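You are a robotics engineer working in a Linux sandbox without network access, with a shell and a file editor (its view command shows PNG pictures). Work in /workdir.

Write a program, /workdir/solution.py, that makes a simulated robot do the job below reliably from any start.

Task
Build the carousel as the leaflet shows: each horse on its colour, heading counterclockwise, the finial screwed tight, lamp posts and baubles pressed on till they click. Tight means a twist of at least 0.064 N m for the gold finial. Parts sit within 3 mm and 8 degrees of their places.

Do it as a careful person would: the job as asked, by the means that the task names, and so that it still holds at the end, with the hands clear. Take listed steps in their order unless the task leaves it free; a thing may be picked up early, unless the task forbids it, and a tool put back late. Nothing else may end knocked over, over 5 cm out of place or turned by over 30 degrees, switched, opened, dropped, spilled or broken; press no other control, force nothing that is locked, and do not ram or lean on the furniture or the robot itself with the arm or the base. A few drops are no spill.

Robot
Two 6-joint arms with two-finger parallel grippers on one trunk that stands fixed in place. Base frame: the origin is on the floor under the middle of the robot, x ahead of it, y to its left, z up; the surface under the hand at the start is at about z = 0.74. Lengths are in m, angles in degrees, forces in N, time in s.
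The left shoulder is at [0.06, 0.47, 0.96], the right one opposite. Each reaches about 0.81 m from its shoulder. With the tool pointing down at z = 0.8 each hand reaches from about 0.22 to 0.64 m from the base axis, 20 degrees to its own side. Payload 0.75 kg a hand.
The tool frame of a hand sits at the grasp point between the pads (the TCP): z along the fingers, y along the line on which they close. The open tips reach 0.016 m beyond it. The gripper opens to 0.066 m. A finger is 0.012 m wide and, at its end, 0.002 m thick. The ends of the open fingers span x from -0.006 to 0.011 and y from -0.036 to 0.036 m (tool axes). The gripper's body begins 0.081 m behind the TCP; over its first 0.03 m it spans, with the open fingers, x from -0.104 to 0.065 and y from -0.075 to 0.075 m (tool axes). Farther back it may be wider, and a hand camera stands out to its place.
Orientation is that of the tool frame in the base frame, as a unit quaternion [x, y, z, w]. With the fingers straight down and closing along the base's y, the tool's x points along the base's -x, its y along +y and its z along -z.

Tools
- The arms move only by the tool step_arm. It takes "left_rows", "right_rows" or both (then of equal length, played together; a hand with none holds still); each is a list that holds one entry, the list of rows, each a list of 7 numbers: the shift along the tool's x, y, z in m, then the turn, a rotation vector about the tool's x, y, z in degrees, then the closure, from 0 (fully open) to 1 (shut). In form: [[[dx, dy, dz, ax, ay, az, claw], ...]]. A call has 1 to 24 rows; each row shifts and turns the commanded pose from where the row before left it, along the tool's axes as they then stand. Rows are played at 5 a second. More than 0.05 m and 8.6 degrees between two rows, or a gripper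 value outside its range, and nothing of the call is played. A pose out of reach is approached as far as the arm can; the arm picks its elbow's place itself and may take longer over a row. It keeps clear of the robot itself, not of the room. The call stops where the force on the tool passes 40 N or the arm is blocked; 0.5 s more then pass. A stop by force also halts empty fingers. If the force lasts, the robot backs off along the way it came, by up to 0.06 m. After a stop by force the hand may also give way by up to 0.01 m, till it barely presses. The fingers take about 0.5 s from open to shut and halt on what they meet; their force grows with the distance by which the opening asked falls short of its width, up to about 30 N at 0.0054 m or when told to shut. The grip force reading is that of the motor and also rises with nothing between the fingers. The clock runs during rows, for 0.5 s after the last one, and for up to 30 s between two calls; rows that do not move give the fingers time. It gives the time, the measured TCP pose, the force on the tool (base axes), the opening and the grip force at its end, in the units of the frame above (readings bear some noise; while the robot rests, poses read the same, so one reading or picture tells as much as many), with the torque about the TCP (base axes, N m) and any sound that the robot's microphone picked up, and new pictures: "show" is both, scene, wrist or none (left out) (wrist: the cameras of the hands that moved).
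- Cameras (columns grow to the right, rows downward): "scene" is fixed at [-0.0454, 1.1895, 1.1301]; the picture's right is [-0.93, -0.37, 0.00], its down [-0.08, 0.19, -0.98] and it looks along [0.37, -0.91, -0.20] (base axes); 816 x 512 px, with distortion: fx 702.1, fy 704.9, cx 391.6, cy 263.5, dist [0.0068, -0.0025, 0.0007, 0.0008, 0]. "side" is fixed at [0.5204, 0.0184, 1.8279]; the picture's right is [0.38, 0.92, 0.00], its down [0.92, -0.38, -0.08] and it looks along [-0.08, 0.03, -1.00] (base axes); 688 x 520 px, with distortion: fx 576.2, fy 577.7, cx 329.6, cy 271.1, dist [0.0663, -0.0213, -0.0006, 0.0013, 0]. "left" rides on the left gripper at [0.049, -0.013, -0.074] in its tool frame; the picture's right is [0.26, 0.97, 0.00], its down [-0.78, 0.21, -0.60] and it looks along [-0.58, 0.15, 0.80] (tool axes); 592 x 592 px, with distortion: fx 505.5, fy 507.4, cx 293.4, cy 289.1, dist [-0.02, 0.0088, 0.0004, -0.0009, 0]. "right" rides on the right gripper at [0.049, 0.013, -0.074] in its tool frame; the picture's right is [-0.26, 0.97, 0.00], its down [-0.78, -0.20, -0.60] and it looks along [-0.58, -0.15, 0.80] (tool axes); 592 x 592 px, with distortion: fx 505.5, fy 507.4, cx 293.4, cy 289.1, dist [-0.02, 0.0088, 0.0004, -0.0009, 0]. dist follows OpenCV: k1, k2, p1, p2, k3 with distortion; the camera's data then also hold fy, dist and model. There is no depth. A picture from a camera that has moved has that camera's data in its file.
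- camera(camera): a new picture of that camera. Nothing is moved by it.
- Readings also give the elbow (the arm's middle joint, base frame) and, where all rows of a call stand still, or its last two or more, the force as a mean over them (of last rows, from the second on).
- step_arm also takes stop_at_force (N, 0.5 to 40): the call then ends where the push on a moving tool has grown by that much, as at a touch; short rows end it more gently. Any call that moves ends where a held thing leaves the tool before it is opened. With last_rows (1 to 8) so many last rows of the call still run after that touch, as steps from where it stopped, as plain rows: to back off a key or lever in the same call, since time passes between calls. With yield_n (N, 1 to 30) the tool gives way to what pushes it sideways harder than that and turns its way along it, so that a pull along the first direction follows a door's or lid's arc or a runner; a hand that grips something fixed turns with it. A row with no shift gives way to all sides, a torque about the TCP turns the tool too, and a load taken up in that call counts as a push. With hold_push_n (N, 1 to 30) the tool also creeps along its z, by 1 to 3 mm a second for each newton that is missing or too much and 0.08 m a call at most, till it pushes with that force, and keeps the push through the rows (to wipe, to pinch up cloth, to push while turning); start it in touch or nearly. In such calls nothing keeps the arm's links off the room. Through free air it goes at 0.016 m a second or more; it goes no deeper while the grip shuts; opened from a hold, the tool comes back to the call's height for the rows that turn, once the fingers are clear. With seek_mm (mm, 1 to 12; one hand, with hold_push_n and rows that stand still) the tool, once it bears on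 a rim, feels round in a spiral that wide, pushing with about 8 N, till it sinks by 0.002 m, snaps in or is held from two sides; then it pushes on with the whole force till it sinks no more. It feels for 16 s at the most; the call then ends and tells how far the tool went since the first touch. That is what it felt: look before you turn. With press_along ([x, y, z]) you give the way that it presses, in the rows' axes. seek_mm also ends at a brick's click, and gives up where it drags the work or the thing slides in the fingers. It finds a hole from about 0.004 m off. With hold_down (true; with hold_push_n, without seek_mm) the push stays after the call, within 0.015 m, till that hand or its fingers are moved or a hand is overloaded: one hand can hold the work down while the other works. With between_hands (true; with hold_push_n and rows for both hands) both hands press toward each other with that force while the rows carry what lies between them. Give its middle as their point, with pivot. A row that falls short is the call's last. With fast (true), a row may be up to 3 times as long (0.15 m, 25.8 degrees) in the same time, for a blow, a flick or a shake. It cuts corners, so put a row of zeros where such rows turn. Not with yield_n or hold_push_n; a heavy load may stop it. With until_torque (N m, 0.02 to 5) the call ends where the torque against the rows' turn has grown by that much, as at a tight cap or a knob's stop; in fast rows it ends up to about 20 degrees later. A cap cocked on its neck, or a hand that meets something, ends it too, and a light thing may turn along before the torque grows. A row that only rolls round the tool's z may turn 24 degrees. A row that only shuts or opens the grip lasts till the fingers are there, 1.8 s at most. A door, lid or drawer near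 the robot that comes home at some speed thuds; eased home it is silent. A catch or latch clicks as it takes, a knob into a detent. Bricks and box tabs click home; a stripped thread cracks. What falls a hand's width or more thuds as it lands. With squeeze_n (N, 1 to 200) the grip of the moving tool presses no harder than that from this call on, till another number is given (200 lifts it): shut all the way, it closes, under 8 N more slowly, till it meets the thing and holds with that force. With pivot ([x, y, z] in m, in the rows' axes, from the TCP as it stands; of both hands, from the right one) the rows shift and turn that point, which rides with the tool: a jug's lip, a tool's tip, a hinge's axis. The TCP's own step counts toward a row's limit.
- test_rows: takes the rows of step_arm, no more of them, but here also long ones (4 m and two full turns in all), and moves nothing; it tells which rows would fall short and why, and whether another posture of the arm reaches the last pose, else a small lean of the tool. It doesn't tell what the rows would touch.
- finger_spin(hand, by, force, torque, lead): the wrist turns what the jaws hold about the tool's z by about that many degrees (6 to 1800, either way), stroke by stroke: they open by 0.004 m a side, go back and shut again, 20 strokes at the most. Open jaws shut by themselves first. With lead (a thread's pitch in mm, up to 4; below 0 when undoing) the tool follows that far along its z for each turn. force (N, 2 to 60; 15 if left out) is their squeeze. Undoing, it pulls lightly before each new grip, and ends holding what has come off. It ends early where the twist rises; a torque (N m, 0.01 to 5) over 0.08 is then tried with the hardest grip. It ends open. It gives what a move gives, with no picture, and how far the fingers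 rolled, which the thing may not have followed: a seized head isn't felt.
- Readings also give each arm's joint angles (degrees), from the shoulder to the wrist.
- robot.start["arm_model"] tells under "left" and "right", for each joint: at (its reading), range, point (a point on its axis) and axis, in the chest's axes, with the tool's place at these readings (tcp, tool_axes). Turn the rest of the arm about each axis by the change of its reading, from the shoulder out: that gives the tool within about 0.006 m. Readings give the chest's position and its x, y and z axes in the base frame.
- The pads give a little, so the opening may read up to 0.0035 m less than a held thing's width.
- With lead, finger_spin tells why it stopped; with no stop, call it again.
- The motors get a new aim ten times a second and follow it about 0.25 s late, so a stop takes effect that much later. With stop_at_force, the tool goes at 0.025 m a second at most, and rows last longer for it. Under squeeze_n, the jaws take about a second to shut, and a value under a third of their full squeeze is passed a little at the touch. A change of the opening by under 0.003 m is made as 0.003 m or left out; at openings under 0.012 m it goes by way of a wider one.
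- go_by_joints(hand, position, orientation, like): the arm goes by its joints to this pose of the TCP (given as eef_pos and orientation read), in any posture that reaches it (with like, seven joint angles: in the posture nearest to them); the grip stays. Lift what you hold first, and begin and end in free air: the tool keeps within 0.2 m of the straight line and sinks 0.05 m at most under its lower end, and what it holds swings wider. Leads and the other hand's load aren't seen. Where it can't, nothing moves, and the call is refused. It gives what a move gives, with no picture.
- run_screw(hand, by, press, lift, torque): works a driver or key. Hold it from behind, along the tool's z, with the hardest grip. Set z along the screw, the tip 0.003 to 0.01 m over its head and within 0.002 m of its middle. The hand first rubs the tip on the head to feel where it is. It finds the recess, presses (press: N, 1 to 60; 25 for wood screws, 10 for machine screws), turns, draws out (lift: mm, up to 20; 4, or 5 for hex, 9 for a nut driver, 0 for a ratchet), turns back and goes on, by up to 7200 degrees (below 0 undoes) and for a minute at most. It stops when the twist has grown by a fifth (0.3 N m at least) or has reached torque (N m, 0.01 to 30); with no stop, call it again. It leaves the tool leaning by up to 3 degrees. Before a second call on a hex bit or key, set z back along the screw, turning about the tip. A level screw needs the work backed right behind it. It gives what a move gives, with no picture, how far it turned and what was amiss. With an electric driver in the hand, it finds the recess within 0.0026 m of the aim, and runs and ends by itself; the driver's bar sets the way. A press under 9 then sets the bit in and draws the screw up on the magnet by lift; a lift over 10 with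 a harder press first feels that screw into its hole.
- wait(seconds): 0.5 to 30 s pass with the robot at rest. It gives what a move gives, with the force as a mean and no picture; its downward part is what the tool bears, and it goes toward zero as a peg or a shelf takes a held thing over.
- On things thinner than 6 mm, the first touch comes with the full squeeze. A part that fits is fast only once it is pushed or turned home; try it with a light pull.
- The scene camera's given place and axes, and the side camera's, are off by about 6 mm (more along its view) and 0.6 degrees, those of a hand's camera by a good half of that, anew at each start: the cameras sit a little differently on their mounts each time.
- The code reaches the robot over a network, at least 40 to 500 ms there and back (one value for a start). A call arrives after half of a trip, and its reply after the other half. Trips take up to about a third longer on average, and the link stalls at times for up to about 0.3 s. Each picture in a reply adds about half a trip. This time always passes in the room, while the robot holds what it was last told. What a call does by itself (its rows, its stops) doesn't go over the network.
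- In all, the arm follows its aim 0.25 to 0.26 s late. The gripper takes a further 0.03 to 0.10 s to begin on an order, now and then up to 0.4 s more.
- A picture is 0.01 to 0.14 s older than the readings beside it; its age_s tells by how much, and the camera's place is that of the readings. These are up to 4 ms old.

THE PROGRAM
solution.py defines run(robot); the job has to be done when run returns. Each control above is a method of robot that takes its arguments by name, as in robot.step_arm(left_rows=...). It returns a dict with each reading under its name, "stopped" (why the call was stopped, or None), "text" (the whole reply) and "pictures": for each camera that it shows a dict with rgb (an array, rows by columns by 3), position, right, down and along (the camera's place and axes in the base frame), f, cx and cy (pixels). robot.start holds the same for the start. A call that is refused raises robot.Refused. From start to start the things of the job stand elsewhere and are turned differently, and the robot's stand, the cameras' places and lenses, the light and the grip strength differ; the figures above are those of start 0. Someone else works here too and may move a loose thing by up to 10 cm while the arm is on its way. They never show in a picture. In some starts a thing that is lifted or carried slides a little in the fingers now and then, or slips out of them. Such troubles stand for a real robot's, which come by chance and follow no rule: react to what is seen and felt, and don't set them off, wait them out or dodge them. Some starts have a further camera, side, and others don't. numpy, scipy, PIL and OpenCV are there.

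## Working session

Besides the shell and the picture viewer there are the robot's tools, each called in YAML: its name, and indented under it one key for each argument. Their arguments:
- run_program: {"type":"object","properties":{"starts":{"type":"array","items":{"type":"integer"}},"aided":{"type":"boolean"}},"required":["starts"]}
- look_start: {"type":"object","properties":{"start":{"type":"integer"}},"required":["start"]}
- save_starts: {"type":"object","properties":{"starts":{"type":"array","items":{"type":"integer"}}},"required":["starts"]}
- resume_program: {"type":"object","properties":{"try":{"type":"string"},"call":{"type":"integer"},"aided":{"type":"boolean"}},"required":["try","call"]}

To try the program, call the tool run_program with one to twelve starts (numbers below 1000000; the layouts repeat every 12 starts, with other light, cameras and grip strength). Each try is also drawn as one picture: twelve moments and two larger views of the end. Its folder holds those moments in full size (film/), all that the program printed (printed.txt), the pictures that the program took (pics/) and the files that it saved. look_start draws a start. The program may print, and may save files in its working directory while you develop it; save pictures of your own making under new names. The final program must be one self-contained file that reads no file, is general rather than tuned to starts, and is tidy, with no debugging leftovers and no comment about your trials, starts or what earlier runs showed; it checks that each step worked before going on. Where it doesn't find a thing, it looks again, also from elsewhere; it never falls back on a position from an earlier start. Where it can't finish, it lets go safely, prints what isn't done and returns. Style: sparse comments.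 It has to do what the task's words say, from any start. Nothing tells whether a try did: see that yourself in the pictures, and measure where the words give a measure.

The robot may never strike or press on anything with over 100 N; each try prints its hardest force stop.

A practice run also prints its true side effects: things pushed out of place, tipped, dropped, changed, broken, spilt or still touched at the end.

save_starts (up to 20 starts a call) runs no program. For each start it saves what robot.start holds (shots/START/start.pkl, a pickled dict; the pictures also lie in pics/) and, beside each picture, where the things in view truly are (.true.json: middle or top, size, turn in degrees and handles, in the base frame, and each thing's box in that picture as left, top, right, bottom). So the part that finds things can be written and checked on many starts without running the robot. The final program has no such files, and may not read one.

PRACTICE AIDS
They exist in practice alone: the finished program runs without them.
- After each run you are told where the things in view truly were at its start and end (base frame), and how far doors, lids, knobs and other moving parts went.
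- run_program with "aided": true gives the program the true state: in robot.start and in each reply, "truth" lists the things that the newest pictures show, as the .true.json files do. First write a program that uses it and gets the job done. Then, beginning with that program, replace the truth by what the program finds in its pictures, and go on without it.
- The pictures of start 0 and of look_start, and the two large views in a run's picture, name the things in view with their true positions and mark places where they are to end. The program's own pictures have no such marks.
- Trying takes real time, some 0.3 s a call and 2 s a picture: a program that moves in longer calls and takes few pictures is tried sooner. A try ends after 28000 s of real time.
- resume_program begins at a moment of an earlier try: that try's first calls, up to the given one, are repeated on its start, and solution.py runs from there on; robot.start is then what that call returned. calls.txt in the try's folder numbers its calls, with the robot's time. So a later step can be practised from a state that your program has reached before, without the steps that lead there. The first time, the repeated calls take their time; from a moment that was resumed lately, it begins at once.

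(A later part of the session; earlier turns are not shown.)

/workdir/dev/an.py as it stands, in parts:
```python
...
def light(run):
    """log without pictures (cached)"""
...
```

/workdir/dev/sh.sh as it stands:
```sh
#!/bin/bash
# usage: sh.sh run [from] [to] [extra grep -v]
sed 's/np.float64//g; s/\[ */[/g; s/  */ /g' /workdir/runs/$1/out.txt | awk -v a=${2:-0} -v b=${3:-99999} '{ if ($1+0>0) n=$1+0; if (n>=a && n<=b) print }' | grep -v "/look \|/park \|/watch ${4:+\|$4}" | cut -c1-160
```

```bash
cd /workdir; cat src/70_bench.py; cat dev/pic.py | head -30
```

```text
# ---------------------------------------------------------------- the bench as the robot knows it

WORK_AREA = (np.abs(SEARCH_AREA[..., :2] - (-0.06, 0)) < (0.27, 0.56)).all(2)
ON_DECK = norm(SEARCH_AREA[..., :2], axis=2) < DECK_RADIUS
SWEEPS = ([(0.13, 0.02), (0.1, 0.17), (0.1, 0.34), (-0.04, 0.42), (-0.19, 0.36), (-0.03, 0.22), (-0.19, 0.15), (-0.17, -0.02)],
          [(0.12, 0.09), (0.12, 0.26), (0.04, 0.46), (-0.13, 0.48), (-0.25, 0.3), (-0.11, 0.28), (-0.1, 0.1), (-0.26, 0.05)])
DECK_IN_PLACE = DECK, np.eye(4)
RESTING_SPREAD = 6, 6, 1.5, 2, 2, 15
BERTH = shift(*combos((-3, 3), (-3, 3)) * MM)


class Part:
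    """One of the things to be fitted; its pose is the last one known."""

    def __init__(self, kind):
        self.kind, self.shape, self.pose, self.state = kind, kind.shape, None, MISSING

    @property
    def middle(self):
        return apply(self.pose, [self.shape.middle])[0]


class Bench:
    """Both arms, the parts and the fixed things around them."""

    def __init__(self, robot):
        self.robot = robot
        self.arms = [Arm(robot, side) for side in ("left", "right")]
        self.parts = [Part(kind) for kind in SEARCH_ORDER for _ in range(4 if kind in (POST, BAUBLE) else 1)]
        self.clutter = np.zeros_like(WORK_AREA)
        self.scenery = np.float32(np.maximum(0.06, TABLE_Z + 1.9 * (FLOOR_PLAN[..., 0] - 0.15)))

    def those(self, state, *kinds):
        return [part for part in self.parts if part.state == state and (not kinds or part.kind in kinds)]

    def things(self, *without):
        """The (shape, pose) pairs of the deck and of the parts that lie about or are fitted."""
        return [DECK_IN_PLACE] + [(p.shape, p.pose) for p in self.those(LOOSE) + self.those(FITTED) if p not in without]

    def around(self, point):
        return [part for part in self.those(LOOSE) if norm(part.middle - point) < part.shape.radius + 5 * MM]

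    def terrain(self, *without):
        """The height map without these parts. Standing horses fall at a touch and get a wider berth."""
        berths = [(horse.shape, offset @ horse.pose) for horse in self.those(LOOSE, *HORSES)
                  if horse not in without and horse.pose[2, 2] > 0.9 for offset in BERTH]
        return Terrain(self.scenery, self.things(*without) + berths)

    def other(self, arm):
        return self.arms[arm is self.arms[0]]

    def nearer(self, point):
        return min(self.arms, key=lambda arm: norm(arm.base[:2, 3] - point[:2]))

    def surroundings(self, arm):
        other = self.other(arm)
        return Terrain(self.scenery, self.things(), limbs(other) + burden(other))

    def move(self, arm, q):
        """Takes an arm to a posture, round the parts and the other arm."""
        travel(arm, q, self.surroundings(arm))

    def move_to_best(self, arm, postures, costs):
        """Takes an arm to the cheapest of these postures that it can get to; gives its index."""
        for _ in range(min(len(postures), 4)):
            index = costs.argmin()
            try:
                self.move(arm, postures[index])
                return index
            except NoWay:
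                costs = costs + 9 * bell((postures - postures[index]) * JOINT_WEIGHTS, 15 * DEG)
        raise NoWay(f"the {arm.side} camera cannot be brought there")

    def park(self, arm):
        """Takes an arm out of the way, and first the other one if that shuts it in."""
        if np.abs(arm.q - PARKED).max() > 6 * DEG:
            try:
                self.move(arm, PARKED)
            except NoWay:
                self.move(self.other(arm), PARKED)
                self.move(arm, PARKED)

    def open_wide(self, arm):
        """Opens an empty hand, where there is room for that."""
        if arm.claw and not arm.part:
            if not self.terrain().clears(arm.tool()[None], FULL_OPENING, 3 * MM)[0]:
                self.park(arm)
            arm.rest(2, FULL_OPENING)

    def look_at(self, arm, target, distance, sight=DOWN, margin=0.03):
        """Takes a picture of a point, from as near to this line of sight as the arm can."""
        self.park(self.other(arm))
        self.open_wide(arm)
        q, sights, cost = viewpoints(arm, target, distance * np.array([0.85, 1, 1.15]), self.terrain(), margin)
        cost += 6 * (cast(target - 5 * MM * DOWN, -sights, self.things(*self.around(target)))[0] < distance)
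        self.move_to_best(arm, q, cost + 8 * norm(sights - sight, axis=1) ** 2 + 0.2 * norm(q - arm.q, axis=1))
        view = arm.look()
        view.screens += burden(arm)
        return view

    def look_round(self, arm, shots):
        """Pictures for those of the shots (arguments of look_at) that the arm gets to."""
        views = []
        for shot in shots:
            with suppress(NoWay):
                views.append(self.look_at(arm, *shot))
        if not views:
            raise NoWay(f"the {arm.side} camera cannot be brought there")
        return views

    def find_deck(self, arm):
        for target in ((0, 0, 0), (0, 0.15, 0), (0, -0.15, 0), (-0.12, 0, 0), (-0.12, 0.25, 0), (-0.12, -0.25, 0)):
            view = self.look_at(arm, np.array(target), 0.34, margin=0.07)
            guess = spot_deck(view, 0.3, np.arange(0, 360, 10) * DEG)
            sighting = guess is not None and sight_deck(view, guess)
            if sighting:
                arm.stand = inv(guess) @ arm.stand
                arm.calibrate(view.q, *sighting)
                return view
        raise Trouble("the carousel's deck is not to be seen")

    def calibrate(self, arm, count=10):
        """Looks at the deck from postures that differ as much as they can; gives the views."""
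        views = [self.find_deck(arm)]
        terrain, visited = self.terrain(), [arm.q]
        while len(views) < count:
            if len(visited) > 2 * count:
                raise Trouble("the deck is not seen well enough")
            margin = 0.06 if len(views) < 4 else 0.025
            q, sights, cost = viewpoints(arm, np.zeros(3), (0.17, 0.22, 0.28, 0.34), terrain, margin)
            novelty = norm((q[:, None] - visited) * (3, 2, 1.5, 1, 1, 0.8), axis=2).min(1)
            cost = 0.3 * cost + 0.12 * norm(q - arm.q, axis=1) + 9 * (sights[:, 2] > -0.55) - novelty
            visited.append(q[self.move_to_best(arm, q, cost)])
            view = arm.look()
            guess = spot_deck(view, 0.07, np.arange(-8, 9, 4) * DEG)
            sighting = guess is not None and sight_deck(view, guess)
            if sighting:
                arm.calibrate(view.q, *sighting)
                views.append(view)
        for view in views:
            arm.locate(view)
        return views

    def sweep(self, arm, spots):
        """Pictures of this arm's half of the bench."""
        return self.look_round(arm, [(np.array([x, -arm.signs[0] * y, TRAY_Z]), 0.3) for x, y in spots])

    def bareness(self, views):
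        for view in views:
            view.cover([DECK_IN_PLACE])
        return poll(SEARCH_AREA, views, [WOOD, GREY])

    def platform(self):
        """A height map of what the arms stand on."""
        left, right = (arm.base[:3, 3] for arm in self.arms)
        ahead = (FLOOR_PLAN - left[:2]) @ unit(np.cross(left - right, -DOWN))[:2]
        beside = np.minimum(norm(FLOOR_PLAN - left[:2], axis=2), norm(FLOOR_PLAN - right[:2], axis=2))
        return np.select([beside < 0.125, ahead < 0.13], [left[2], left[2] - 0.11], TABLE_Z)

    def map_scenery(self, views):
        """Whatever wide thing hides the table, and is neither deck nor canopy, counts as a steep mound."""
        known = norm(SEARCH_AREA[..., :2], axis=2) < 0.105
        for canopy in self.those(LOOSE, CANOPY):
            known |= norm(SEARCH_AREA[..., :2] - canopy.pose[:2, 3], axis=2) < 0.09
        clutter = cv2.morphologyEx(np.uint8((self.bareness(views) < 0.4) & ~known), cv2.MORPH_OPEN, disc_mask(7))
        clutter |= np.maximum.accumulate(clutter * (SEARCH_AREA[..., 0] > TRAY_HIGH[0]))
        self.clutter = cv2.dilate(clutter, disc_mask(1)) > 0
        wide = cv2.resize(np.uint8(self.clutter), FLOOR_PLAN.shape[1::-1], interpolation=cv2.INTER_NEAREST)
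        mound = 0.01 * wide + 2.2 * CELL * cv2.distanceTransform(wide, cv2.DIST_L2, 3)
        mound = np.minimum(mound, np.where(FLOOR_PLAN[..., 0] > TRAY_HIGH[0], 0.35, 0.11))
        self.scenery = np.float32(np.max([ground(FLOOR_PLAN), TABLE_Z + mound, self.platform()], 0))
        stamp(self.scenery, TRAY, np.eye(4))

    def seek(self, views, kinds=SEARCH_ORDER):
        """Looks in these views for the missing parts, first off the deck and then on it."""
        bare = self.bareness(views)
        busy = (cv2.dilate(np.uint8(bare < 0.5), disc_mask(2)) > 0) & ~self.clutter
        for on_deck, kind in itertools.product((False, True), kinds):
            missing, things = self.those(MISSING, kind), self.things()
            if missing:
                area = ON_DECK if on_deck else WORK_AREA & (bare < 0.3 if kind is CANOPY else busy)
                for view in views:
                    view.cover(things[on_deck:])
                for part, pose in zip(missing, search(kind, views, things, len(missing), area, on_deck)):
                    part.pose, part.state = pose, LOOSE

    def sight(self, part, views, least=0.4):
        """Sets a part's pose right by close views."""
        kind, things = part.kind, self.things(part)
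        for view in views:
            view.cover(not_behind(things, view.pose[:3, 3], apply(part.pose, part.shape.points[:80])))
        near = climb(part.shape, part.pose[None], views)[0][0]
        fits = [refine(kind, start, views, things, anchored(kind, start, RESTING_SPREAD), (12, 7, 4, 3, 2))
                for start in (part.pose, near, *look_alikes(kind, near))]
        pose, quality = best_fit([(fits[0][0], fits[0][1] + 0.04), *fits])
        if quality < least:
            part.state = MISSING
            raise Trouble(f"the {kind.name} is not where it was")
        part.pose = right_way_round(kind, facing(kind.period * (kind not in COLUMNS), part.pose, pose), views)
        part.state = LOOSE

    def review(self, views):
        """Counts those loose parts as missing whose places these views show without them."""
        for part in self.those(LOOSE):
            near = [view for view in views if view.holds(view.project(apply(part.pose, part.shape.points[:20]))).all()]
            for view in near:
                view.cover(self.things(part))
            near = [view for view in near if view.shows(view.project(apply(part.pose, part.shape.points[:40]))).mean() > 0.7]
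            if near and likeness(part.shape, climb(part.shape, part.pose[None], near[:3])[0][:1], near[:3])[0] < 0.15:
                part.state = MISSING

    def survey(self):
        """Calibrates the arms and finds the parts and the things around them."""
        views = []
        for arm in self.arms:
            views += self.calibrate(arm) + self.sweep(arm, SWEEPS[0])
        self.map_bench(views)
        if self.those(MISSING):
            self.map_bench(views + [view for arm in self.arms for view in self.sweep(arm, SWEEPS[1])])

    def map_bench(self, views):
        self.seek(views, [CANOPY])
        self.map_scenery(views)
        self.seek(views)

    def find(self):
        """Looks for the missing parts: about where they were, then all over the bench."""
        views = []
        for part in self.those(MISSING):
            if part.state == MISSING and part.pose is not None:
                spot = np.r_[part.middle[:2], ground(part.middle)]
                near = self.look_round(self.nearer(spot), [(spot, 0.25, unit(DOWN + (x, y, 0)))
                                                           for x, y in ((-0.2, 0), (0.3, 0.6), (0.3, -0.6))])
                self.review(near)
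                with suppress(Trouble):
                    self.sight(part, near, 0.6)
                self.seek(near)
                views += near
        for spots in SWEEPS:
            if self.those(MISSING):
                views += [view for arm in self.arms for view in self.sweep(arm, spots)]
                self.review(views)
                self.seek(views)
"""pic.py [-s size] run:call ... -> v/m.png of the wrist pictures of those (Log) calls; suffix o = overlay jpg"""
import sys,cv2,numpy as np,os,pickle
a=sys.argv[1:]; size=400; cols=4
while a[0] in('-s','-c'):
    if a[0]=='-s': size=int(a[1])
    else: cols=int(a[1])
    a=a[2:]
def calls(run,want):
    out={}
    with open(f'/workdir/runs/{run}/log.pkl','rb') as f:
        for n in range(max(want)+1):
            l=pickle.load(f)
            if n in want: out[n]=l
    return out
ims=[]
for spec in a:
    run,ns=spec.split(':'); ns=ns.split(','); L=calls(run,[int(n.rstrip('o')) for n in ns])
    for n in ns:
        if n[-1]=='o': I=cv2.imread(f'/workdir/runs/{run}/o%04d.jpg'%int(n[:-1])); I=[I[:,k:k+360] for k in range(0,I.shape[1],360)]
        else: I=[p['rgb'][::-1,::-1,::-1] for p in L[int(n)][2]['pictures'].values()]
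        for im in I:
            im=cv2.resize(np.ascontiguousarray(im),(size,size),interpolation=cv2.INTER_AREA); cv2.putText(im,run[-7:]+':'+n,(3,14),0,.45,(255,0,0),1); ims.append(im)
cols=min(cols,len(ims))
while len(ims)%cols: ims.append(ims[0]*0)
if os.path.exists('/workdir/v/m.png'): os.remove('/workdir/v/m.png')
cv2.imwrite('/workdir/v/m.png',np.vstack([np.hstack(ims[i:i+cols]) for i in range(0,len(ims),cols)]))
```

```bash
cd /workdir; python3 dev/pic.py -s 440 -c 3 031_start108:294,818,822,941,1027,1163; sed -n '283,292p;806,816p' runs/031_start108/out.txt | cut -c1-220
```

```text
# sight -> (53.6,-193.1,-31.8) [true-(-0.6,-0.9,0.8) tilt90 yaw-20 vs tilt90 yaw159]
186 t389 grasp/n3 r op23.5 g0 F[1. 1. 3.] tool [  58.8 -174.4   -4.5]
187 t391 land/n3 r op23.5 g0 F[-14.  -9.   2.] tool [  58.4 -175.5  -14.8]
188 t394 land/n3 r op23.5 g1 F[-15. -10.   5.] tool [  59.4 -175.8  -18.9]
189 t396 grasp/n3 r op12.9 g24 F[-11.  -8.   3.] tool [  59.2 -175.7  -19.2]
190 t397 lift/n3 r op12.9 g24 F[-0.  0. -4.] part [  61.6 -172.3   43.1] tilt [-20.9 -53.3]
191 t398 look/n3 r op12.9 g24 F[-0. -0. -5.] part [  61.3 -172.4   43.2] tilt [-20.9 -53.3]
    refine feel_hold/refit_hold lamp post q0.73 [  60.4 -173.4   44.6] tilt [-20.9 -53.3] change [-0.9 -1.   1.4] [-1.4  0.5  0.1] [0]
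# feel_hold -> op12.9 [true-(1.0,0.8,-1.0) tilt90 yaw-21 vs tilt88 yaw159]
# set_aside right
    refine g/sight lamp post q0.28 [  37.5 -245.   -30.8] tilt [ 47.9 -31.5] change [ 1.9 -1.2  0.1] [-0.3 -0.4  1.6] [0]
# sight -> (52.8,-255.1,-30.5) [true-(0.2,0.1,-0.5) tilt90 yaw57 vs tilt89 yaw-123]
561 t1054 grasp/n3 r op24.8 g0 F[1. 0. 2.] tool [  41.1 -247.9   -2.3]
562 t1056 land/n3 r op24.8 g0 F[-10.  -9.   3.] tool [  39.1 -248.2  -13.8]
563 t1058 land/n3 r op24.8 g0 F[-10. -10.   3.] tool [  39.1 -245.3  -15.8]
564 t1060 grasp/n3 r op12.6 g24 F[ -9. -10.   2.] tool [  39.6 -245.3  -15.7]
565 t1062 lift/n3 r op12.6 g24 F[-0.  0. -5.] part [  72.9 -266.7   23.6] tilt [-47.7  31.8]
566 t1063 look/n3 r op12.6 g25 F[-1. -1. -4.] part [  72.7 -266.7   23.4] tilt [-47.7  31.7]
    refine feel_hold/refit_hold lamp post q0.64 [  71.5 -266.3   23.6] tilt [-47.   32.7] change [-1.2  0.4  0.1] [ 0.   0.1 -1.2] [0]
# feel_hold -> op12.6 [true-(0.4,-0.8,-0.9) tilt90 yaw55 vs tilt89 yaw-125]
REFUSED go_by_joints it found no way there; nothing moved
```

View /workdir/v/m.png

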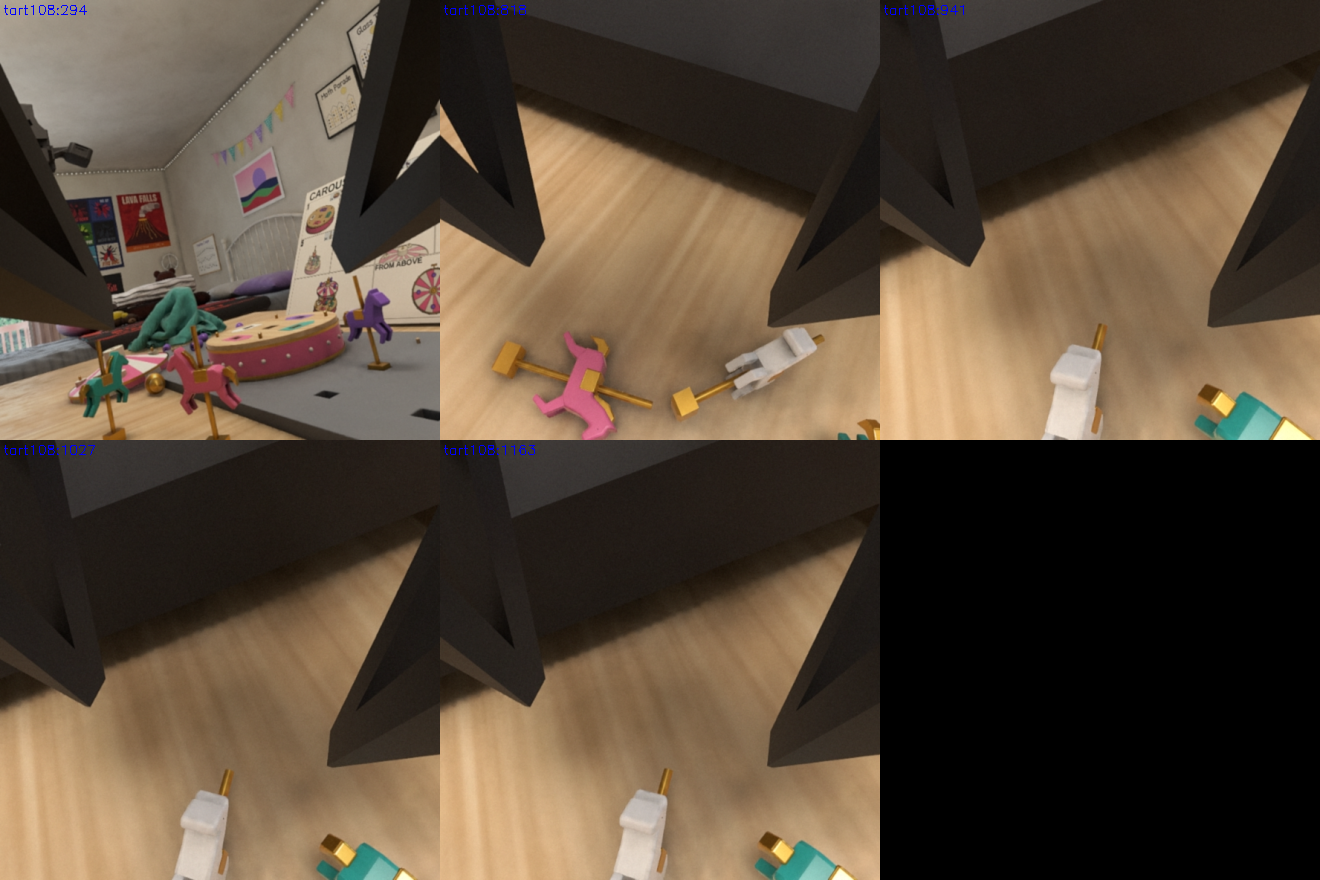

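```bash
cd /workdir; cat dev/t75.py; for n in white pink teal; do echo == $n; python3 dev/t75.py 031_start108 $n | head -24 | cut -c1-200; done; grep -n "tips" src/*.py
```

```text
from an import *
run,name=sys.argv[1:3]
L=light(run); b=builder(run); last=None
for n,l in enumerate(L):
    r=l[2]
    if r and r.get('truth') and r.get('pictures'):
        for t in r['truth']:
            if name in t['name']:
                c=np.array(t['centre'])-b.O
                if last is None or norm(c-last)>.002: print(n,'t%.0f'%r['time_s'],mm(c),t['tilt'],t['yaw'],'(prev seen at call %s)'%(ln if last is not None else ''))
                last=c; ln=n
print(sorted({t['name'] for l in L if l[2] for t in l[2].get('truth') or []}))
== white
0 t0 (-215.0,-238.0,-6.0) 0 173.0 (prev seen at call )
219 t452 (161.0,-180.0,100.0) 79 135.0 (prev seen at call 203)
221 t456 (29.0,-195.0,134.0) 64 -121.0 (prev seen at call 219)
224 t462 (99.0,-88.0,90.0) 65 149.0 (prev seen at call 221)
235 t486 (-192.0,-262.0,-6.0) 0 -4.0 (prev seen at call 224)
254 t516 (148.0,-188.0,68.0) 81 106.0 (prev seen at call 235)
256 t518 (107.0,-248.0,31.0) 68 29.0 (prev seen at call 254)
258 t522 (122.0,-142.0,54.0) 81 130.0 (prev seen at call 256)
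276 t549 (181.0,-200.0,137.0) 81 135.0 (prev seen at call 258)
278 t553 (45.0,-210.0,123.0) 64 -123.0 (prev seen at call 276)
283 t559 (112.0,-101.0,78.0) 64 148.0 (prev seen at call 278)
294 t585 (-195.0,-289.0,-44.0) 90 33.0 (prev seen at call 283)
794 t1473 (-191.0,-299.0,-44.0) 90 35.0 (prev seen at call 785)
818 t1525 (-228.0,-76.0,-29.0) 90 -37.0 (prev seen at call 801)
['gold finial', 'lamp post', 'lower column', 'pink horse', 'purple bauble', 'purple horse', 'striped canopy', 'teal horse', 'upper column', 'white horse']
== pink
0 t0 (-154.0,-119.0,-6.0) 0 127.0 (prev seen at call )
321 t642 (178.0,-212.0,81.0) 80 -152.0 (prev seen at call 304)
323 t646 (48.0,-218.0,119.0) 64 24.0 (prev seen at call 321)
328 t653 (117.0,-122.0,74.0) 64 -66.0 (prev seen at call 323)
338 t673 (178.0,-235.0,81.0) 80 -154.0 (prev seen at call 328)
340 t677 (47.0,-241.0,113.0) 64 24.0 (prev seen at call 338)
344 t682 (104.0,-130.0,105.0) 63 -69.0 (prev seen at call 340)
356 t707 (178.0,-267.0,80.0) 78 -159.0 (prev seen at call 344)
359 t712 (51.0,-272.0,104.0) 63 20.0 (prev seen at call 356)
363 t718 (102.0,-164.0,112.0) 64 -69.0 (prev seen at call 359)
375 t741 (179.0,-277.0,80.0) 78 -158.0 (prev seen at call 363)
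380 t748 (38.0,-355.0,59.0) 39 62.0 (prev seen at call 375)
384 t754 (96.0,-213.0,99.0) 89 -83.0 (prev seen at call 380)
396 t774 (184.0,-292.0,124.0) 79 -159.0 (prev seen at call 384)
400 t781 (40.0,-360.0,64.0) 39 62.0 (prev seen at call 396)
404 t786 (96.0,-223.0,100.0) 89 -83.0 (prev seen at call 400)
418 t811 (183.0,-301.0,124.0) 79 -159.0 (prev seen at call 404)
422 t818 (40.0,-367.0,61.0) 34 62.0 (prev seen at call 418)
427 t824 (97.0,-235.0,114.0) 88 -90.0 (prev seen at call 422)
440 t845 (184.0,-313.0,121.0) 74 -156.0 (prev seen at call 427)
445 t852 (44.0,-373.0,73.0) 38 63.0 (prev seen at call 440)
450 t858 (98.0,-243.0,108.0) 87 -91.0 (prev seen at call 445)
466 t886 (185.0,-321.0,121.0) 74 -167.0 (prev seen at call 450)
471 t892 (30.0,-350.0,81.0) 33 36.0 (prev seen at call 466)
== teal
0 t0 (-142.0,-52.0,-6.0) 0 -172.0 (prev seen at call )
96 t205 (198.0,79.0,127.0) 86 40.0 (prev seen at call 80)
98 t208 (117.0,-41.0,113.0) 68 31.0 (prev seen at call 96)
101 t214 (161.0,127.0,116.0) 111 -9.0 (prev seen at call 98)
113 t240 (-195.0,-17.0,-6.0) 0 23.0 (prev seen at call 101)
150 t318 (156.0,38.0,129.0) 73 -180.0 (prev seen at call 131)
152 t322 (82.0,-74.0,118.0) 60 90.0 (prev seen at call 150)
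155 t328 (124.0,83.0,135.0) 100 -122.0 (prev seen at call 152)
168 t353 (-195.0,-18.0,-6.0) 0 25.0 (prev seen at call 155)
['gold finial', 'lamp post', 'lower column', 'pink horse', 'purple bauble', 'purple horse', 'striped canopy', 'teal horse', 'upper column', 'white horse']
src/20_shapes.py:90:        self.tips = self.vertices[ConvexHull(self.vertices).vertices]
src/40_arm.py:251:        """Raises Trouble unless the fingertips have got this near to a pose."""
src/62_parts.py:44:    points = apply(poses, shape.tips)
src/85_fitting.py:150:        """Presses a part home with the fingertips on its top."""
```

```bash
cd /workdir; bash dev/sh.sh 031_start108 283 291 | cut -c1-160;  bash dev/sh.sh 031_start108 802 815 | cut -c1-160; sed -n 95,295p src/40_arm.py
```

```text
283 t559 look/n3 r op3.1 g24 F[-12. -13. -0.] part [134.4 -65.9 63.5] tilt [-25.6 -46.3]
 refine g/sight lamp post q0.67 [136.5 -146.3 -42.3] tilt [-5.6 -57. ] change [-0.3 6.2 0.6] [0.6 -0.1 -0.6] [0, 0, 0]
 refine g/sight lamp post q0.67 [136.5 -146.3 -42.3] tilt [-5.6 -57. ] change [0.3 0. 1. ] [0.6 -0.1 -1. ] [0, 0, 0]
 refine g/sight lamp post q0.24 [133. -188.1 -42.5] tilt [4.2 57.1] change [0.6 4. 0.7] [-0.3 0. 0.4] [0, 0, 0]
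# sight -> (134.3,-169.2,-42.4) [true-(-0.3,-0.8,-0.6) tilt90 yaw-6 vs tilt90 yaw-5]
# seek -> missing 
# set_aside right
# put_down (-198.0,-261.5,-50.0) tilt0 ()
284 t565 cross/n3 r op3.1 g24 F[9. 5. -1.] part [107.2 -245. 126.4] tilt [-8.6 11.4]
285 t567 cross/n3 r op3.1 g24 F[6. 3. -4.] part [-197.2 -260.1 -12.7] tilt [-0.1 -0. ]
286 t570 land/n3 r op3.1 g24 F[-7. -3. 2.] part [-198.7 -262.1 -44.3] tilt [0.2 0.1]
287 t572 land/n3 r op3.1 g24 F[-6. -5. 7.] part [-196.9 -259.8 -49. ] tilt [0. -0.5]
288 t573 slacken/n3 r op3.1 g24 F[2. 1. -1.] part [-196.9 -259.9 -48.8] tilt [0.1 -0.4]
289 t575 let_go/n3 r op15.0 g0 F[-1. -0. -1.] tool [-193.9 -264.7 42.5]
290 t576 lift/n3 r op15.0 g0 F[-1. 0. -6.] tool [-193.3 -264.6 79.1]
# grasp whiteH (-197.8,-261.5,-6.0) r az 67 lean 62 roll 0 camunder op15
291 t580 open_wide/n3 r op65.6 g0 F[-1. 0. -3.] tool [-193. -264.4 81.9]
802 t1492 grasp/n3 r op15.0 g0 F[-4. -2. 4.] tool [-168.7 -340.2 -16.7]
803 t1494 land/n3 r op15.0 g0 F[-6. -2. 3.] tool [-169.4 -340.7 -26.9]
804 t1496 land/n3 r op15.0 g0 F[-6. -1. 2.] tool [-168.1 -339.6 -31.4]
805 t1498 grasp/n3 r op2.4 g24 F[-5. -2. 3.] tool [-167.7 -339.5 -31.6]
806 t1499 lift/n3 r op2.4 g24 F[6. 1. -5.] part [-215.6 -263.2 -6.7] tilt [32.5 -47.2]
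# put_down (-198.0,-114.5,-50.0) tilt0 ()
807 t1501 cross/n3 r op2.4 g24 F[-7. -4. 2.] part [-280.3 -150. 129.1] tilt [22.1 -51.4]
808 t1504 cross/n3 r op2.4 g24 F[3. 3. 2.] part [-192.1 -107.4 -1.2] tilt [-1.9 -1.3]
809 t1507 land/n3 r op2.4 g24 F[-6. -5. 3.] part [-199.4 -116.1 -44. ] tilt [0.1 0. ]
810 t1509 land/n3 r op2.4 g24 F[-7. -5. 2.] part [-198.8 -113.8 -43.9] tilt [0.1 0.1]
811 t1512 land/n3 r op2.7 g24 F[-7. -5. 7.] part [-196.5 -110.3 -45.4] tilt [-0. -1.]
812 t1513 slacken/n3 r op2.7 g23 F[1. 1. -1.] part [-196. -110.7 -45.2] tilt [-0.1 -0.8]
813 t1514 let_go/n3 r op14.6 g0 F[0. 2. -0.] tool [-191. -121.7 44.7]
814 t1516 lift/n3 r op14.6 g0 F[-1. -0. -5.] tool [-190. -121.3 80.3]
# grasp whiteH (-198.2,-114.6,-6.0) l az 14 lean 0 roll 0 camover op15
815 t1520 cross/n3 r op14.6 g0 F[5. 2. 3.] tool [-189. -573. 261.4]

    def note(self, reply):
        def read(name):
            return np.array(reply[f"{self.side}_{name}"], float)

        tool = frame(Rotation.from_quat(read("orientation")).as_matrix(), read("eef_pos"))
        self.q = angles(inv(self.shoulder) @ tool, np.delete(read("joint angles"), 2) * DEG * self.signs)
        self.wrench, self.opening = np.r_[read("contact_force"), read("moment")], float(read("opening"))
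        self.reply = reply
        self.sounds += [str(reply["heard"])] if reply.get("heard") else []

    @property
    def base(self):
        return self.stand @ twist(self.errors[12:])

    @property
    def mount(self):
        return self.bracket @ twist(self.errors[6:12])

    def tool(self, q=None):
        return self.base @ links((self.q if q is None else q) + self.errors[:6])[2]

    def held(self):
        return self.tool() @ self.hold

    def joints(self, tool, near=None):
        return angles(inv(self.base) @ tool, near) - self.errors[:6]

    def cost(self, q):
        """A cost for awkward postures and for those near one that has failed."""
        return strain(q + self.errors[:6]) + sum(3 * bell((q - bad) * JOINT_WEIGHTS, 8 * DEG) for bad in self.mishaps)

    def cameras(self, q, errors):
        return self.stand @ twist(errors[12:]) @ links(q + errors[:6])[2] @ self.bracket @ twist(errors[6:12])

    def calibrate(self, q, camera, firmness):
        """Takes in one more measured camera pose and fits the arm's errors to all of them."""
        spread = inv(firmness) + np.diag(READING_SPREAD ** 2)
        self.sightings.append((q, camera, np.linalg.cholesky(inv(spread)).T))
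        qs, cameras, weights = (np.array(v) for v in zip(*self.sightings))

        def misses(errors):
            return (weights @ gap(cameras, self.cameras(qs, errors))[..., None])[..., 0]

        trust = np.ones(len(qs))
        for _ in range(5):
            now = misses(self.errors)
            slopes = np.stack([misses(self.errors + step) - now for step in 1e-5 * np.diag(ERROR_SPREAD)], -1) / 1e-5
            slopes, now = (slopes * trust[:, None, None]).reshape(-1, 18), (now * trust[:, None]).ravel()
            self.errors = self.errors - ERROR_SPREAD * np.linalg.solve(
                slopes.T @ slopes + np.eye(18), slopes.T @ now + self.errors / ERROR_SPREAD)
            trust = 1 / np.sqrt(1 + (misses(self.errors) ** 2).sum(1) / 40)
        return norm(misses(self.errors)[-1])

    def swing(self, q):
        """Goes by the joints, straight to this posture; False if the robot refuses."""
        aim = q - sag(q) + FRICTION * np.clip((q - self.q) / FRICTION, -1, 1)
        tool = self.shoulder @ links(aim)[2]
        try:
            self.note(self.robot.go_by_joints(hand=self.side, position=tool[:3, 3].tolist(),
                                              orientation=Rotation.from_matrix(tool[:3, :3]).as_quat().tolist(),
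                                              like=np.insert(aim * self.signs / DEG, 2, 0).tolist()))
        except self.robot.Refused:
            return False
        self.aim, self.command, self.bias = aim, links(aim)[2], np.zeros(6)
        self.take_stock()
        return True

    def take_stock(self):
        """Raises Trouble if the last move lost the part or was stopped."""
        stop, part = self.reply["stopped"], self.part
        if stop:
            self.aim, self.command = self.q, links(self.q)[2]
        if part and (self.opening < MM or "left the tool" in str(stop)):
            self.release(self.held(), MISSING)
            raise Trouble(f"the {part.kind.name} slipped out of the hand")
        if stop:
            self.mishaps.append(self.q)
            raise Trouble(f"the {self.side} arm was stopped")

    def release(self, pose, state):
        self.part.pose, self.part.state = pose, state
        self.part = self.hold = None

    def play(self, aims, opening=None, **options):
        """Plays these commanded postures, one a row."""
        if opening is not None:
            self.claw = float(np.clip(1 - opening / FULL_OPENING, 0, 1))
        path = [self.aim]
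        for aim in aims:
            if np.abs(aim - path[-1]).max() > 60 * DEG:
                raise Trouble(f"the {self.side} arm cannot follow that path")
            for pieces in itertools.count(1):
                postures = np.linspace(path[-1], aim, pieces + 1)
                steps = gap(links(postures[:-1])[2], links(postures[1:])[2])
                if (norm(steps.reshape(-1, 2, 3), axis=2) < (0.045, 8.3 * DEG)).all():
                    break
            path += list(postures[1:])
        for first in range(1, len(path), 24):
            rows = []
            for self.aim in path[first:first + 24]:
                step = untwist(inv(self.command) @ links(self.aim)[2])
                shifted, turned = step[:3].round(4), (step[3:] / DEG).round(2)
                self.command = self.command @ twist(np.r_[shifted, turned * DEG])
                rows.append([*shifted.tolist(), *turned.tolist(), self.claw])
            self.note(self.robot.step_arm(**{f"{self.side}_rows": [rows]}, **options))
            cut_short = re.search(r"out of reach.*?row (\d+)", self.reply["text"])
            if cut_short:
                self.aim = np.mean(path[:first + int(cut_short[1])][-2:], 0)
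                self.command = links(self.aim)[2]
                self.mishaps.append(self.q)
            self.take_stock()
            if cut_short:
                break

    def rest(self, rows=1, opening=None, **options):
        self.play([self.aim] * rows, opening, **options)

    def course(self, tools, pace):
        """Commands that take the tool straight through these poses, allowing for sag and friction."""
        aims, start, q = [], self.tool(), self.q
        drag = np.clip((self.aim - self.bias - q + sag(q)) / FRICTION, -1, 1)
        for tool in tools:
            step = gap(start, tool)
            count = int(max(norm(step[:3]) / pace, norm(step[3:]) / (7.7 * DEG))) + 1
            for share in np.arange(1, count + 1) / count:
                before, q = q, self.joints(nudged(start, step * share), q)
                drag = np.clip(drag + (q - before) / (0.06 * DEG), -1, 1)
                aims.append(q - sag(q) + FRICTION * drag + self.bias)
            start = tool
        return aims

    def glide(self, *tools, pace=0.02, **options):
        self.play(self.course(tools, pace), **options)

    def slacken(self, **options):
        """Takes all push off the tool."""
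        self.play([self.q - sag(self.q)], **options)

    def motions(self, point):
        """How a point of the tool moves per radian of each joint."""
        return self.base[:3, :3] @ jacobian(self.q + self.errors[:6], point)[:3]

    def give(self, force, point):
        """The change of command that makes a point of the tool push with this force."""
        return COMPLIANCE * (force @ self.motions(point))

    def land(self, tool, **options):
        """Rises and comes down on this pose with every joint sliding, so that friction acts alike each time."""
        q, drag = self.joints(tool, self.q), FRICTION * np.sign(self.run)
        here, there = self.q - sag(self.q) - drag, q - sag(q) + self.bias
        top = there - drag - 2 * self.run
        end = there + drag
        self.play([here, here - self.run / 2, top, top, end - 1.5 * self.run, end - self.run, end, end], **options)

    def confirm(self, tool, slack):
        """Raises Trouble unless the fingertips have got this near to a pose."""
        if norm(apply(self.tool() - tool, [PAD_END])) > slack:
            self.mishaps.append(self.joints(tool, self.q))
            raise Trouble(f"the {self.side} hand falls short")

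    def poise(self, tool, point, tolerance, tries=4):
        """Lands on a pose in free air till a point of the tool is near enough, learning how far the joints fall short."""
        q, place = self.joints(tool, self.q), tool @ shift(*point)
        tops = [nudged(place, np.r_[0, 0, RUNWAY, tilt]) for tilt in RUNWAY_TILTS]
        runs = q - self.joints(np.array(tops) @ shift(*-point), q)
        merits = (np.abs(runs) / JITTER).min(1) - np.abs(runs).max(1) // (8 * DEG)
        self.run = runs[(merits + np.minimum(joint_room(q - 2 * runs) / DEG - 3, 0)).argmax()]
        for attempt in range(tries):
            self.land(tool)
            self.confirm(tool, 13 * MM)
            self.bias = self.bias + (q - self.q) / (1.2 + attempt)
            if norm(apply(self.tool(), [point])[0] - place[:3, 3]) < tolerance:
                break

    def lift(self, height, pace=0.02):
        """Goes straight up, drawing in where the arm would be stretched too far, or else by the shoulder alone."""
        tool = raised(self.tool(), height)
        inward = unit(np.r_[(self.base - tool)[:2, 3], 0])
        tools = shift(*np.outer(inward, np.arange(0, height, 3 * MM))) @ tool
        aims = self.course([tools[np.argmax(self.joints(tools, self.q)[:, 2] + self.errors[2] > 22 * DEG)]], pace)
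        if np.abs(np.diff([self.aim, *aims], axis=0)).max() > 30 * DEG or joint_room(aims[-1]) < 0:
            aims = [self.aim - SHOULDER * (2 * height + 2 * FRICTION)]
        self.play(aims)

    def locate(self, view):
        """Gives a view of this arm its camera's pose and the fingers that stand in it."""
        tool = self.tool(view.q)
        view.pose = tool @ self.mount
        view.screens = [(FINGER, tool @ shift(y=view.opening / 2)), (FINGER_MATE, tool @ shift(y=-view.opening / 2))]

    def look(self):
        self.rest(show="wrist")
        view = View(self.reply["pictures"][self.side])
        view.arm, view.q, view.opening = self, self.q, self.opening
        self.locate(view)
        white = view.white_point()
        if white is not None and self.part is None:
            self.whites.append(white)
        view.classify(np.median(self.whites or [(4.9, 4.85, 4.8)], 0))
        return view
```

```bash
cd /workdir; cat dev/an.py; cat dev/h.py; python3 - <<'E'
import sys; sys.path.insert(0,'dev')
from an import *
L=light('031_start108')
print([t for t in L[283][2]['truth'] if 'white' in t['name']])
E
```

```text
from h import *
import glob,re
class L0(Log):
    def __init__(s): s.start={}
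def light(run):
    """log without pictures (cached)"""
    f=f'/workdir/runs/{run}/light.pkl'
    import os
    if not os.path.exists(f):
        out=[]
        with open(f'/workdir/runs/{run}/log.pkl','rb') as g:
            while True:
                try: l=pickle.load(g)
                except Exception: break
                if l[2]: l[2]['pictures']={k:None for k in l[2].get('pictures') or {}}
                out.append(l)
        pickle.dump(out,open(f,'wb'))
    return pickle.load(open(f,'rb'))
def builder(run,t=0):
    f=[f for f in sorted(glob.glob(f'/workdir/runs/{run}/ck_*')) ]; g=[x for x in f if float(x.split('ck_')[1][:-4])<=t+.5] or f[:1]
    return load_ck(g[-1],L0())
def calls(run,want):
    out={}
    with open(f'/workdir/runs/{run}/log.pkl','rb') as f:
        for n in range(max(want)+1):
            l=pickle.load(f)
            if n in want: out[n]=l
    return out
def views(run,ns,b=None):
    C=calls(run,ns); b=b or builder(run,C[ns[0]][2]['time_s']); V=[]
    for n in ns:
        r=C[n][2]
        for a in b.arms: a.note(r)
        a=[a for a in b.arms if a.side in r['pictures']][0]; a.rest=lambda **k:None; v=a.look(); v.truth=[dict(t,c=np.array(t['centre'])-b.O) for t in r.get('truth') or []]; V.append(v)
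    return b,V
def show(ims,cols=4):
    import os
    cols=min(cols,len(ims))
    while len(ims)%cols: ims.append(ims[0]*0)
    if os.path.exists('/workdir/v/m.png'): os.remove('/workdir/v/m.png')
    cv2.imwrite('/workdir/v/m.png',np.vstack([np.hstack(ims[i:i+cols]) for i in range(0,len(ims),cols)]))
"""full dev runs with traces (out.txt: every call; ev.txt: events) and checkpoints ck_<time>.pkl"""
from x import *
import lib, traceback, resource, io
SHARED={f'k{i}':k for i,k in enumerate(SEARCH_ORDER)}; SHARED.update({f's{i}':k.shape for i,k in enumerate(SEARCH_ORDER)})
class Stop(BaseException): pass
class P(pickle.Pickler):
    def persistent_id(s,o):
        if isinstance(o,Log): return 'robot'
        if isinstance(o,(Kind,Shape)): return next((n for n,v in SHARED.items() if v is o),None)
        if isinstance(o,dict) and 'time_s' in o: return 'reply'
def save_ck(b,tag):
    t=now(b)
    with open('ck_%06.1f.pkl'%t,'wb') as f: P(f).dump((b,RANDOM.bit_generator.state))
    return t
def load_ck(path,robot):
    class U(pickle.Unpickler):
        def persistent_load(s,n): return robot if n=='robot' else robot.start if n=='reply' else SHARED[n]
    b,st_=U(open(path,'rb')).load(); RANDOM.bit_generator.state=st_
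    for a in b.arms: a.__dict__.setdefault('mishaps',[])
    b.scenery=np.float32(np.maximum(b.scenery,b.platform())); return b
def now(b): return max(a.reply['time_s'] for a in b.arms)
def mm(p): return '(%s)'%','.join('%.1f'%v for v in np.ravel(p)/MM)
def short(k): return k.name.replace('lamp ','').replace(' column','').replace(' horse','H')
TRUE={}
NAME={k:n for n,k in KINDS.items()}
def tru(b,part,pose=None):
    """error of the believed pose against the latest truth"""
    pose=part.pose if pose is None else pose
    if pose is None or b.O is None: return ''
    c=apply(pose,[mid(NAME[part.kind])])[0]; T=[t for t in TRUE.get('last',[]) if t['name']==NAME[part.kind]]
    if not T: return ' [no truth]'
    t=min(T,key=lambda t:norm(np.array(t['centre'])-b.O-c)); e=np.array(t['centre'])-b.O-c
    return ' [true-%s tilt%d yaw%d vs tilt%d yaw%d]'%(mm(e),t['tilt'],t['yaw'],np.arccos(np.clip(pose[2,2],-1,1))/DEG,np.arctan2(pose[1,0],pose[0,0])/DEG)
def instrument(b,cap,wall,until):
    EV=open('ev.txt','w',buffering=1); t0=time.time(); C=type(b); depth=[0]; b_troubles=[0]
    def ev(s): line='%4d t%.0f %s%s'%(b.robot.n,now(b),' '*depth[0],s); EV.write(line+'\n'); print('#',s)
    lib.ev=ev
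    hook(b); note=Arm.note
    def n3(arm,reply):
        note(arm,reply)
        if reply.get('truth') and reply.get('pictures'): TRUE['last']=reply['truth']
        if reply.get('heard'): ev('HEARD %s'%reply['heard'])
        if 'out of reach' in reply['text']: ev('REACH %s %s'%(callers(),reply['text'].split('out of reach')[1][38:130].split('\n')[0]))
        if reply['stopped']: ev('STOPPED %s %s'%(callers(),reply['stopped']))
        if time.time()-t0>wall: raise Stop('wall time')
    Arm.note=n3
    def wrap_(name,before=None,after=None,cls=C):
        f=getattr(cls,name)
        def g(s,*a,**k):
            if before: ev(name+' '+before(s,*a,**k)); depth[0]+=1
            try: r=f(s,*a,**k)
            finally: depth[0]-=bool(before)
            if after: ev(name+' -> '+after(r,s,*a,**k))
            return r
        setattr(cls,name,g)
    def stepping(s,kind,*a):
        if until is not None and s.done>=until: raise Stop('until')
        return '%d %s ck=%.1f cpu%.0f wall%.0f mem%d'%(s.done,short(kind),save_ck(s,'step'),time.process_time(),time.time()-t0,resource.getrusage(0).ru_maxrss/1024)
    def listing(s): return ' '.join('%s%s'%(short(p.kind),'?' if p.state==MISSING else '(%d,%d,t%d)'%(*p.middle[:2]/MM,np.arccos(np.clip(p.pose[2,2],-1,1))/DEG)) for p in s.parts if p.state in(LOOSE,MISSING))
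    wrap_('step',stepping); wrap_('make_way',lambda s:'ck=%.1f'%save_ck(s,''))
    wrap_('map_bench',None,lambda r,s,v:'%d views cpu%.0f %s'%(len(v),time.process_time(),listing(s)))
    wrap_('find',lambda s:' '.join(short(p.kind) for p in s.those(MISSING)),None)
    wrap_('seek',None,lambda r,s,*a:'missing '+' '.join(short(p.kind) for p in s.those(MISSING)))
    wrap_('grasp',lambda s,arm,p,t,o:'%s %s %s %s op%.0f'%(short(p.kind),mm(p.middle),arm.side[0],desc(t),o/MM))
    wrap_('sight',None,lambda r,s,p,v,*a:mm(p.middle)+tru(s,p))
    wrap_('feel_hold',None,lambda r,s,arm:'op%.1f'%(arm.opening/MM)+tru(s,arm.part,arm.held()))
    wrap_('line_up',None,lambda r,s,arm,seat:desc(arm.tool())+tru(s,arm.part,arm.held()))
    wrap_('peck',None,lambda r,s,arm,g,**k:'%s %s'%(r,mm((arm.held()-g)[:3,3])))
    wrap_('press',None,lambda r,s,arm,p,f,c,*a:'clicks+%d z-floor %.1f F%s'%(s.clicks()-c,(apply(arm.tool(),[p])[0,2]-f)/MM,np.round(arm.wrench[:3])))
    wrap_('sink',None,lambda r,s,arm,g:'%s %s'%(r,mm((arm.held()-g)[:3,3])))
    wrap_('inspect',None,lambda r,s,p,seat:'%s %s'%(mm(r[:3]),np.round(r[3:]/DEG,1))+tru(s,p))
    wrap_('wind',lambda s,arm,f,h,t:'%s n%d %s'%(arm.side,len(t),desc(t[0])),lambda r,s,arm,f,h,t:'z%.1f'%(f.pose[2,3]/MM))
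    def stroke(r,s,arm,t):
        w=sys._getframe(2).f_locals; return 'left%.1f M%.2f free%.2f op%.1f'%(w['left']/MM,r,np.percentile(w['free'] or [0],70),arm.opening/MM)
    wrap_('resistance',None,stroke)
    wrap_('put_down',lambda s,arm,pose,*a:'%s tilt%d %s'%(mm(pose[:3,3]),np.arccos(np.clip(pose[2,2],-1,1))/DEG,a))
    for n in('rake','open_up','move_aside','thumb','examine'): wrap_(n,lambda s,p:short(p.kind)+mm(p.middle))
    wrap_('set_aside',lambda s,arm:arm.side); wrap_('recover',lambda s:''); wrap_('withdraw',lambda s:'')
    wrap_('calibrate',None,lambda r,s,arm,*a:'%s n%d err%s'%(arm.side,len(r),np.round(arm.errors[:6]/DEG,1)))
    init=Trouble.__init__
    def ti(s,*a):
        init(s,*a); names=[f.name for f in traceback.extract_stack() if '/src/' in f.filename]
        ev('TROUBLE %s @ %s'%(a[0],' '.join(names[-6:])))
    Trouble.__init__=ti
    rec=C.recover
    def rec2(s):
        b_troubles[0]+=1
        if b_troubles[0]>cap: raise Stop('too many troubles')
        return rec(s)
    C.recover=rec2
    return ev
def origin(robot):
    import os
    return np.array([.525,Y0.get(int(os.getcwd().split('start')[-1])%12,0),.79])
def go(robot,cap=8,wall=7000,until=None,ck=None,job=None):
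    out=sys.stdout; sys.stdout=open('out.txt','w',buffering=1); log=Log(robot)
    if ck:
        b=load_ck('/workdir/runs/'+ck,log); b.survey=lambda:None
    else: b=Builder(log); b.O=origin(robot)
    ev=instrument(b,cap,wall,until); res='ok'
    try:
        if job: job(b)
        elif ck:
            del b.survey
            if not b.done: b.persist(b.make_way)
            for step in STEPS[b.done:]: b.persist(b.step,*step); b.done+=1
        else: b.build()
        if not job: b.withdraw()
    except (Stop,Trouble) as e: res='END %s'%e
    except Exception: res='EXC '+traceback.format_exc()[-700:]
    ev(res+' cpu%.0f'%time.process_time()); print('done',b.done,'t%.0f'%now(b),res[-200:],file=out)
[{'name': 'white horse', 'centre': [0.637, -0.001, 0.868], 'size': [0.043, 0.013, 0.088], 'yaw': 148.0, 'tilt': 64, 'foot_top_z': [0.841, 0.895]}]
```

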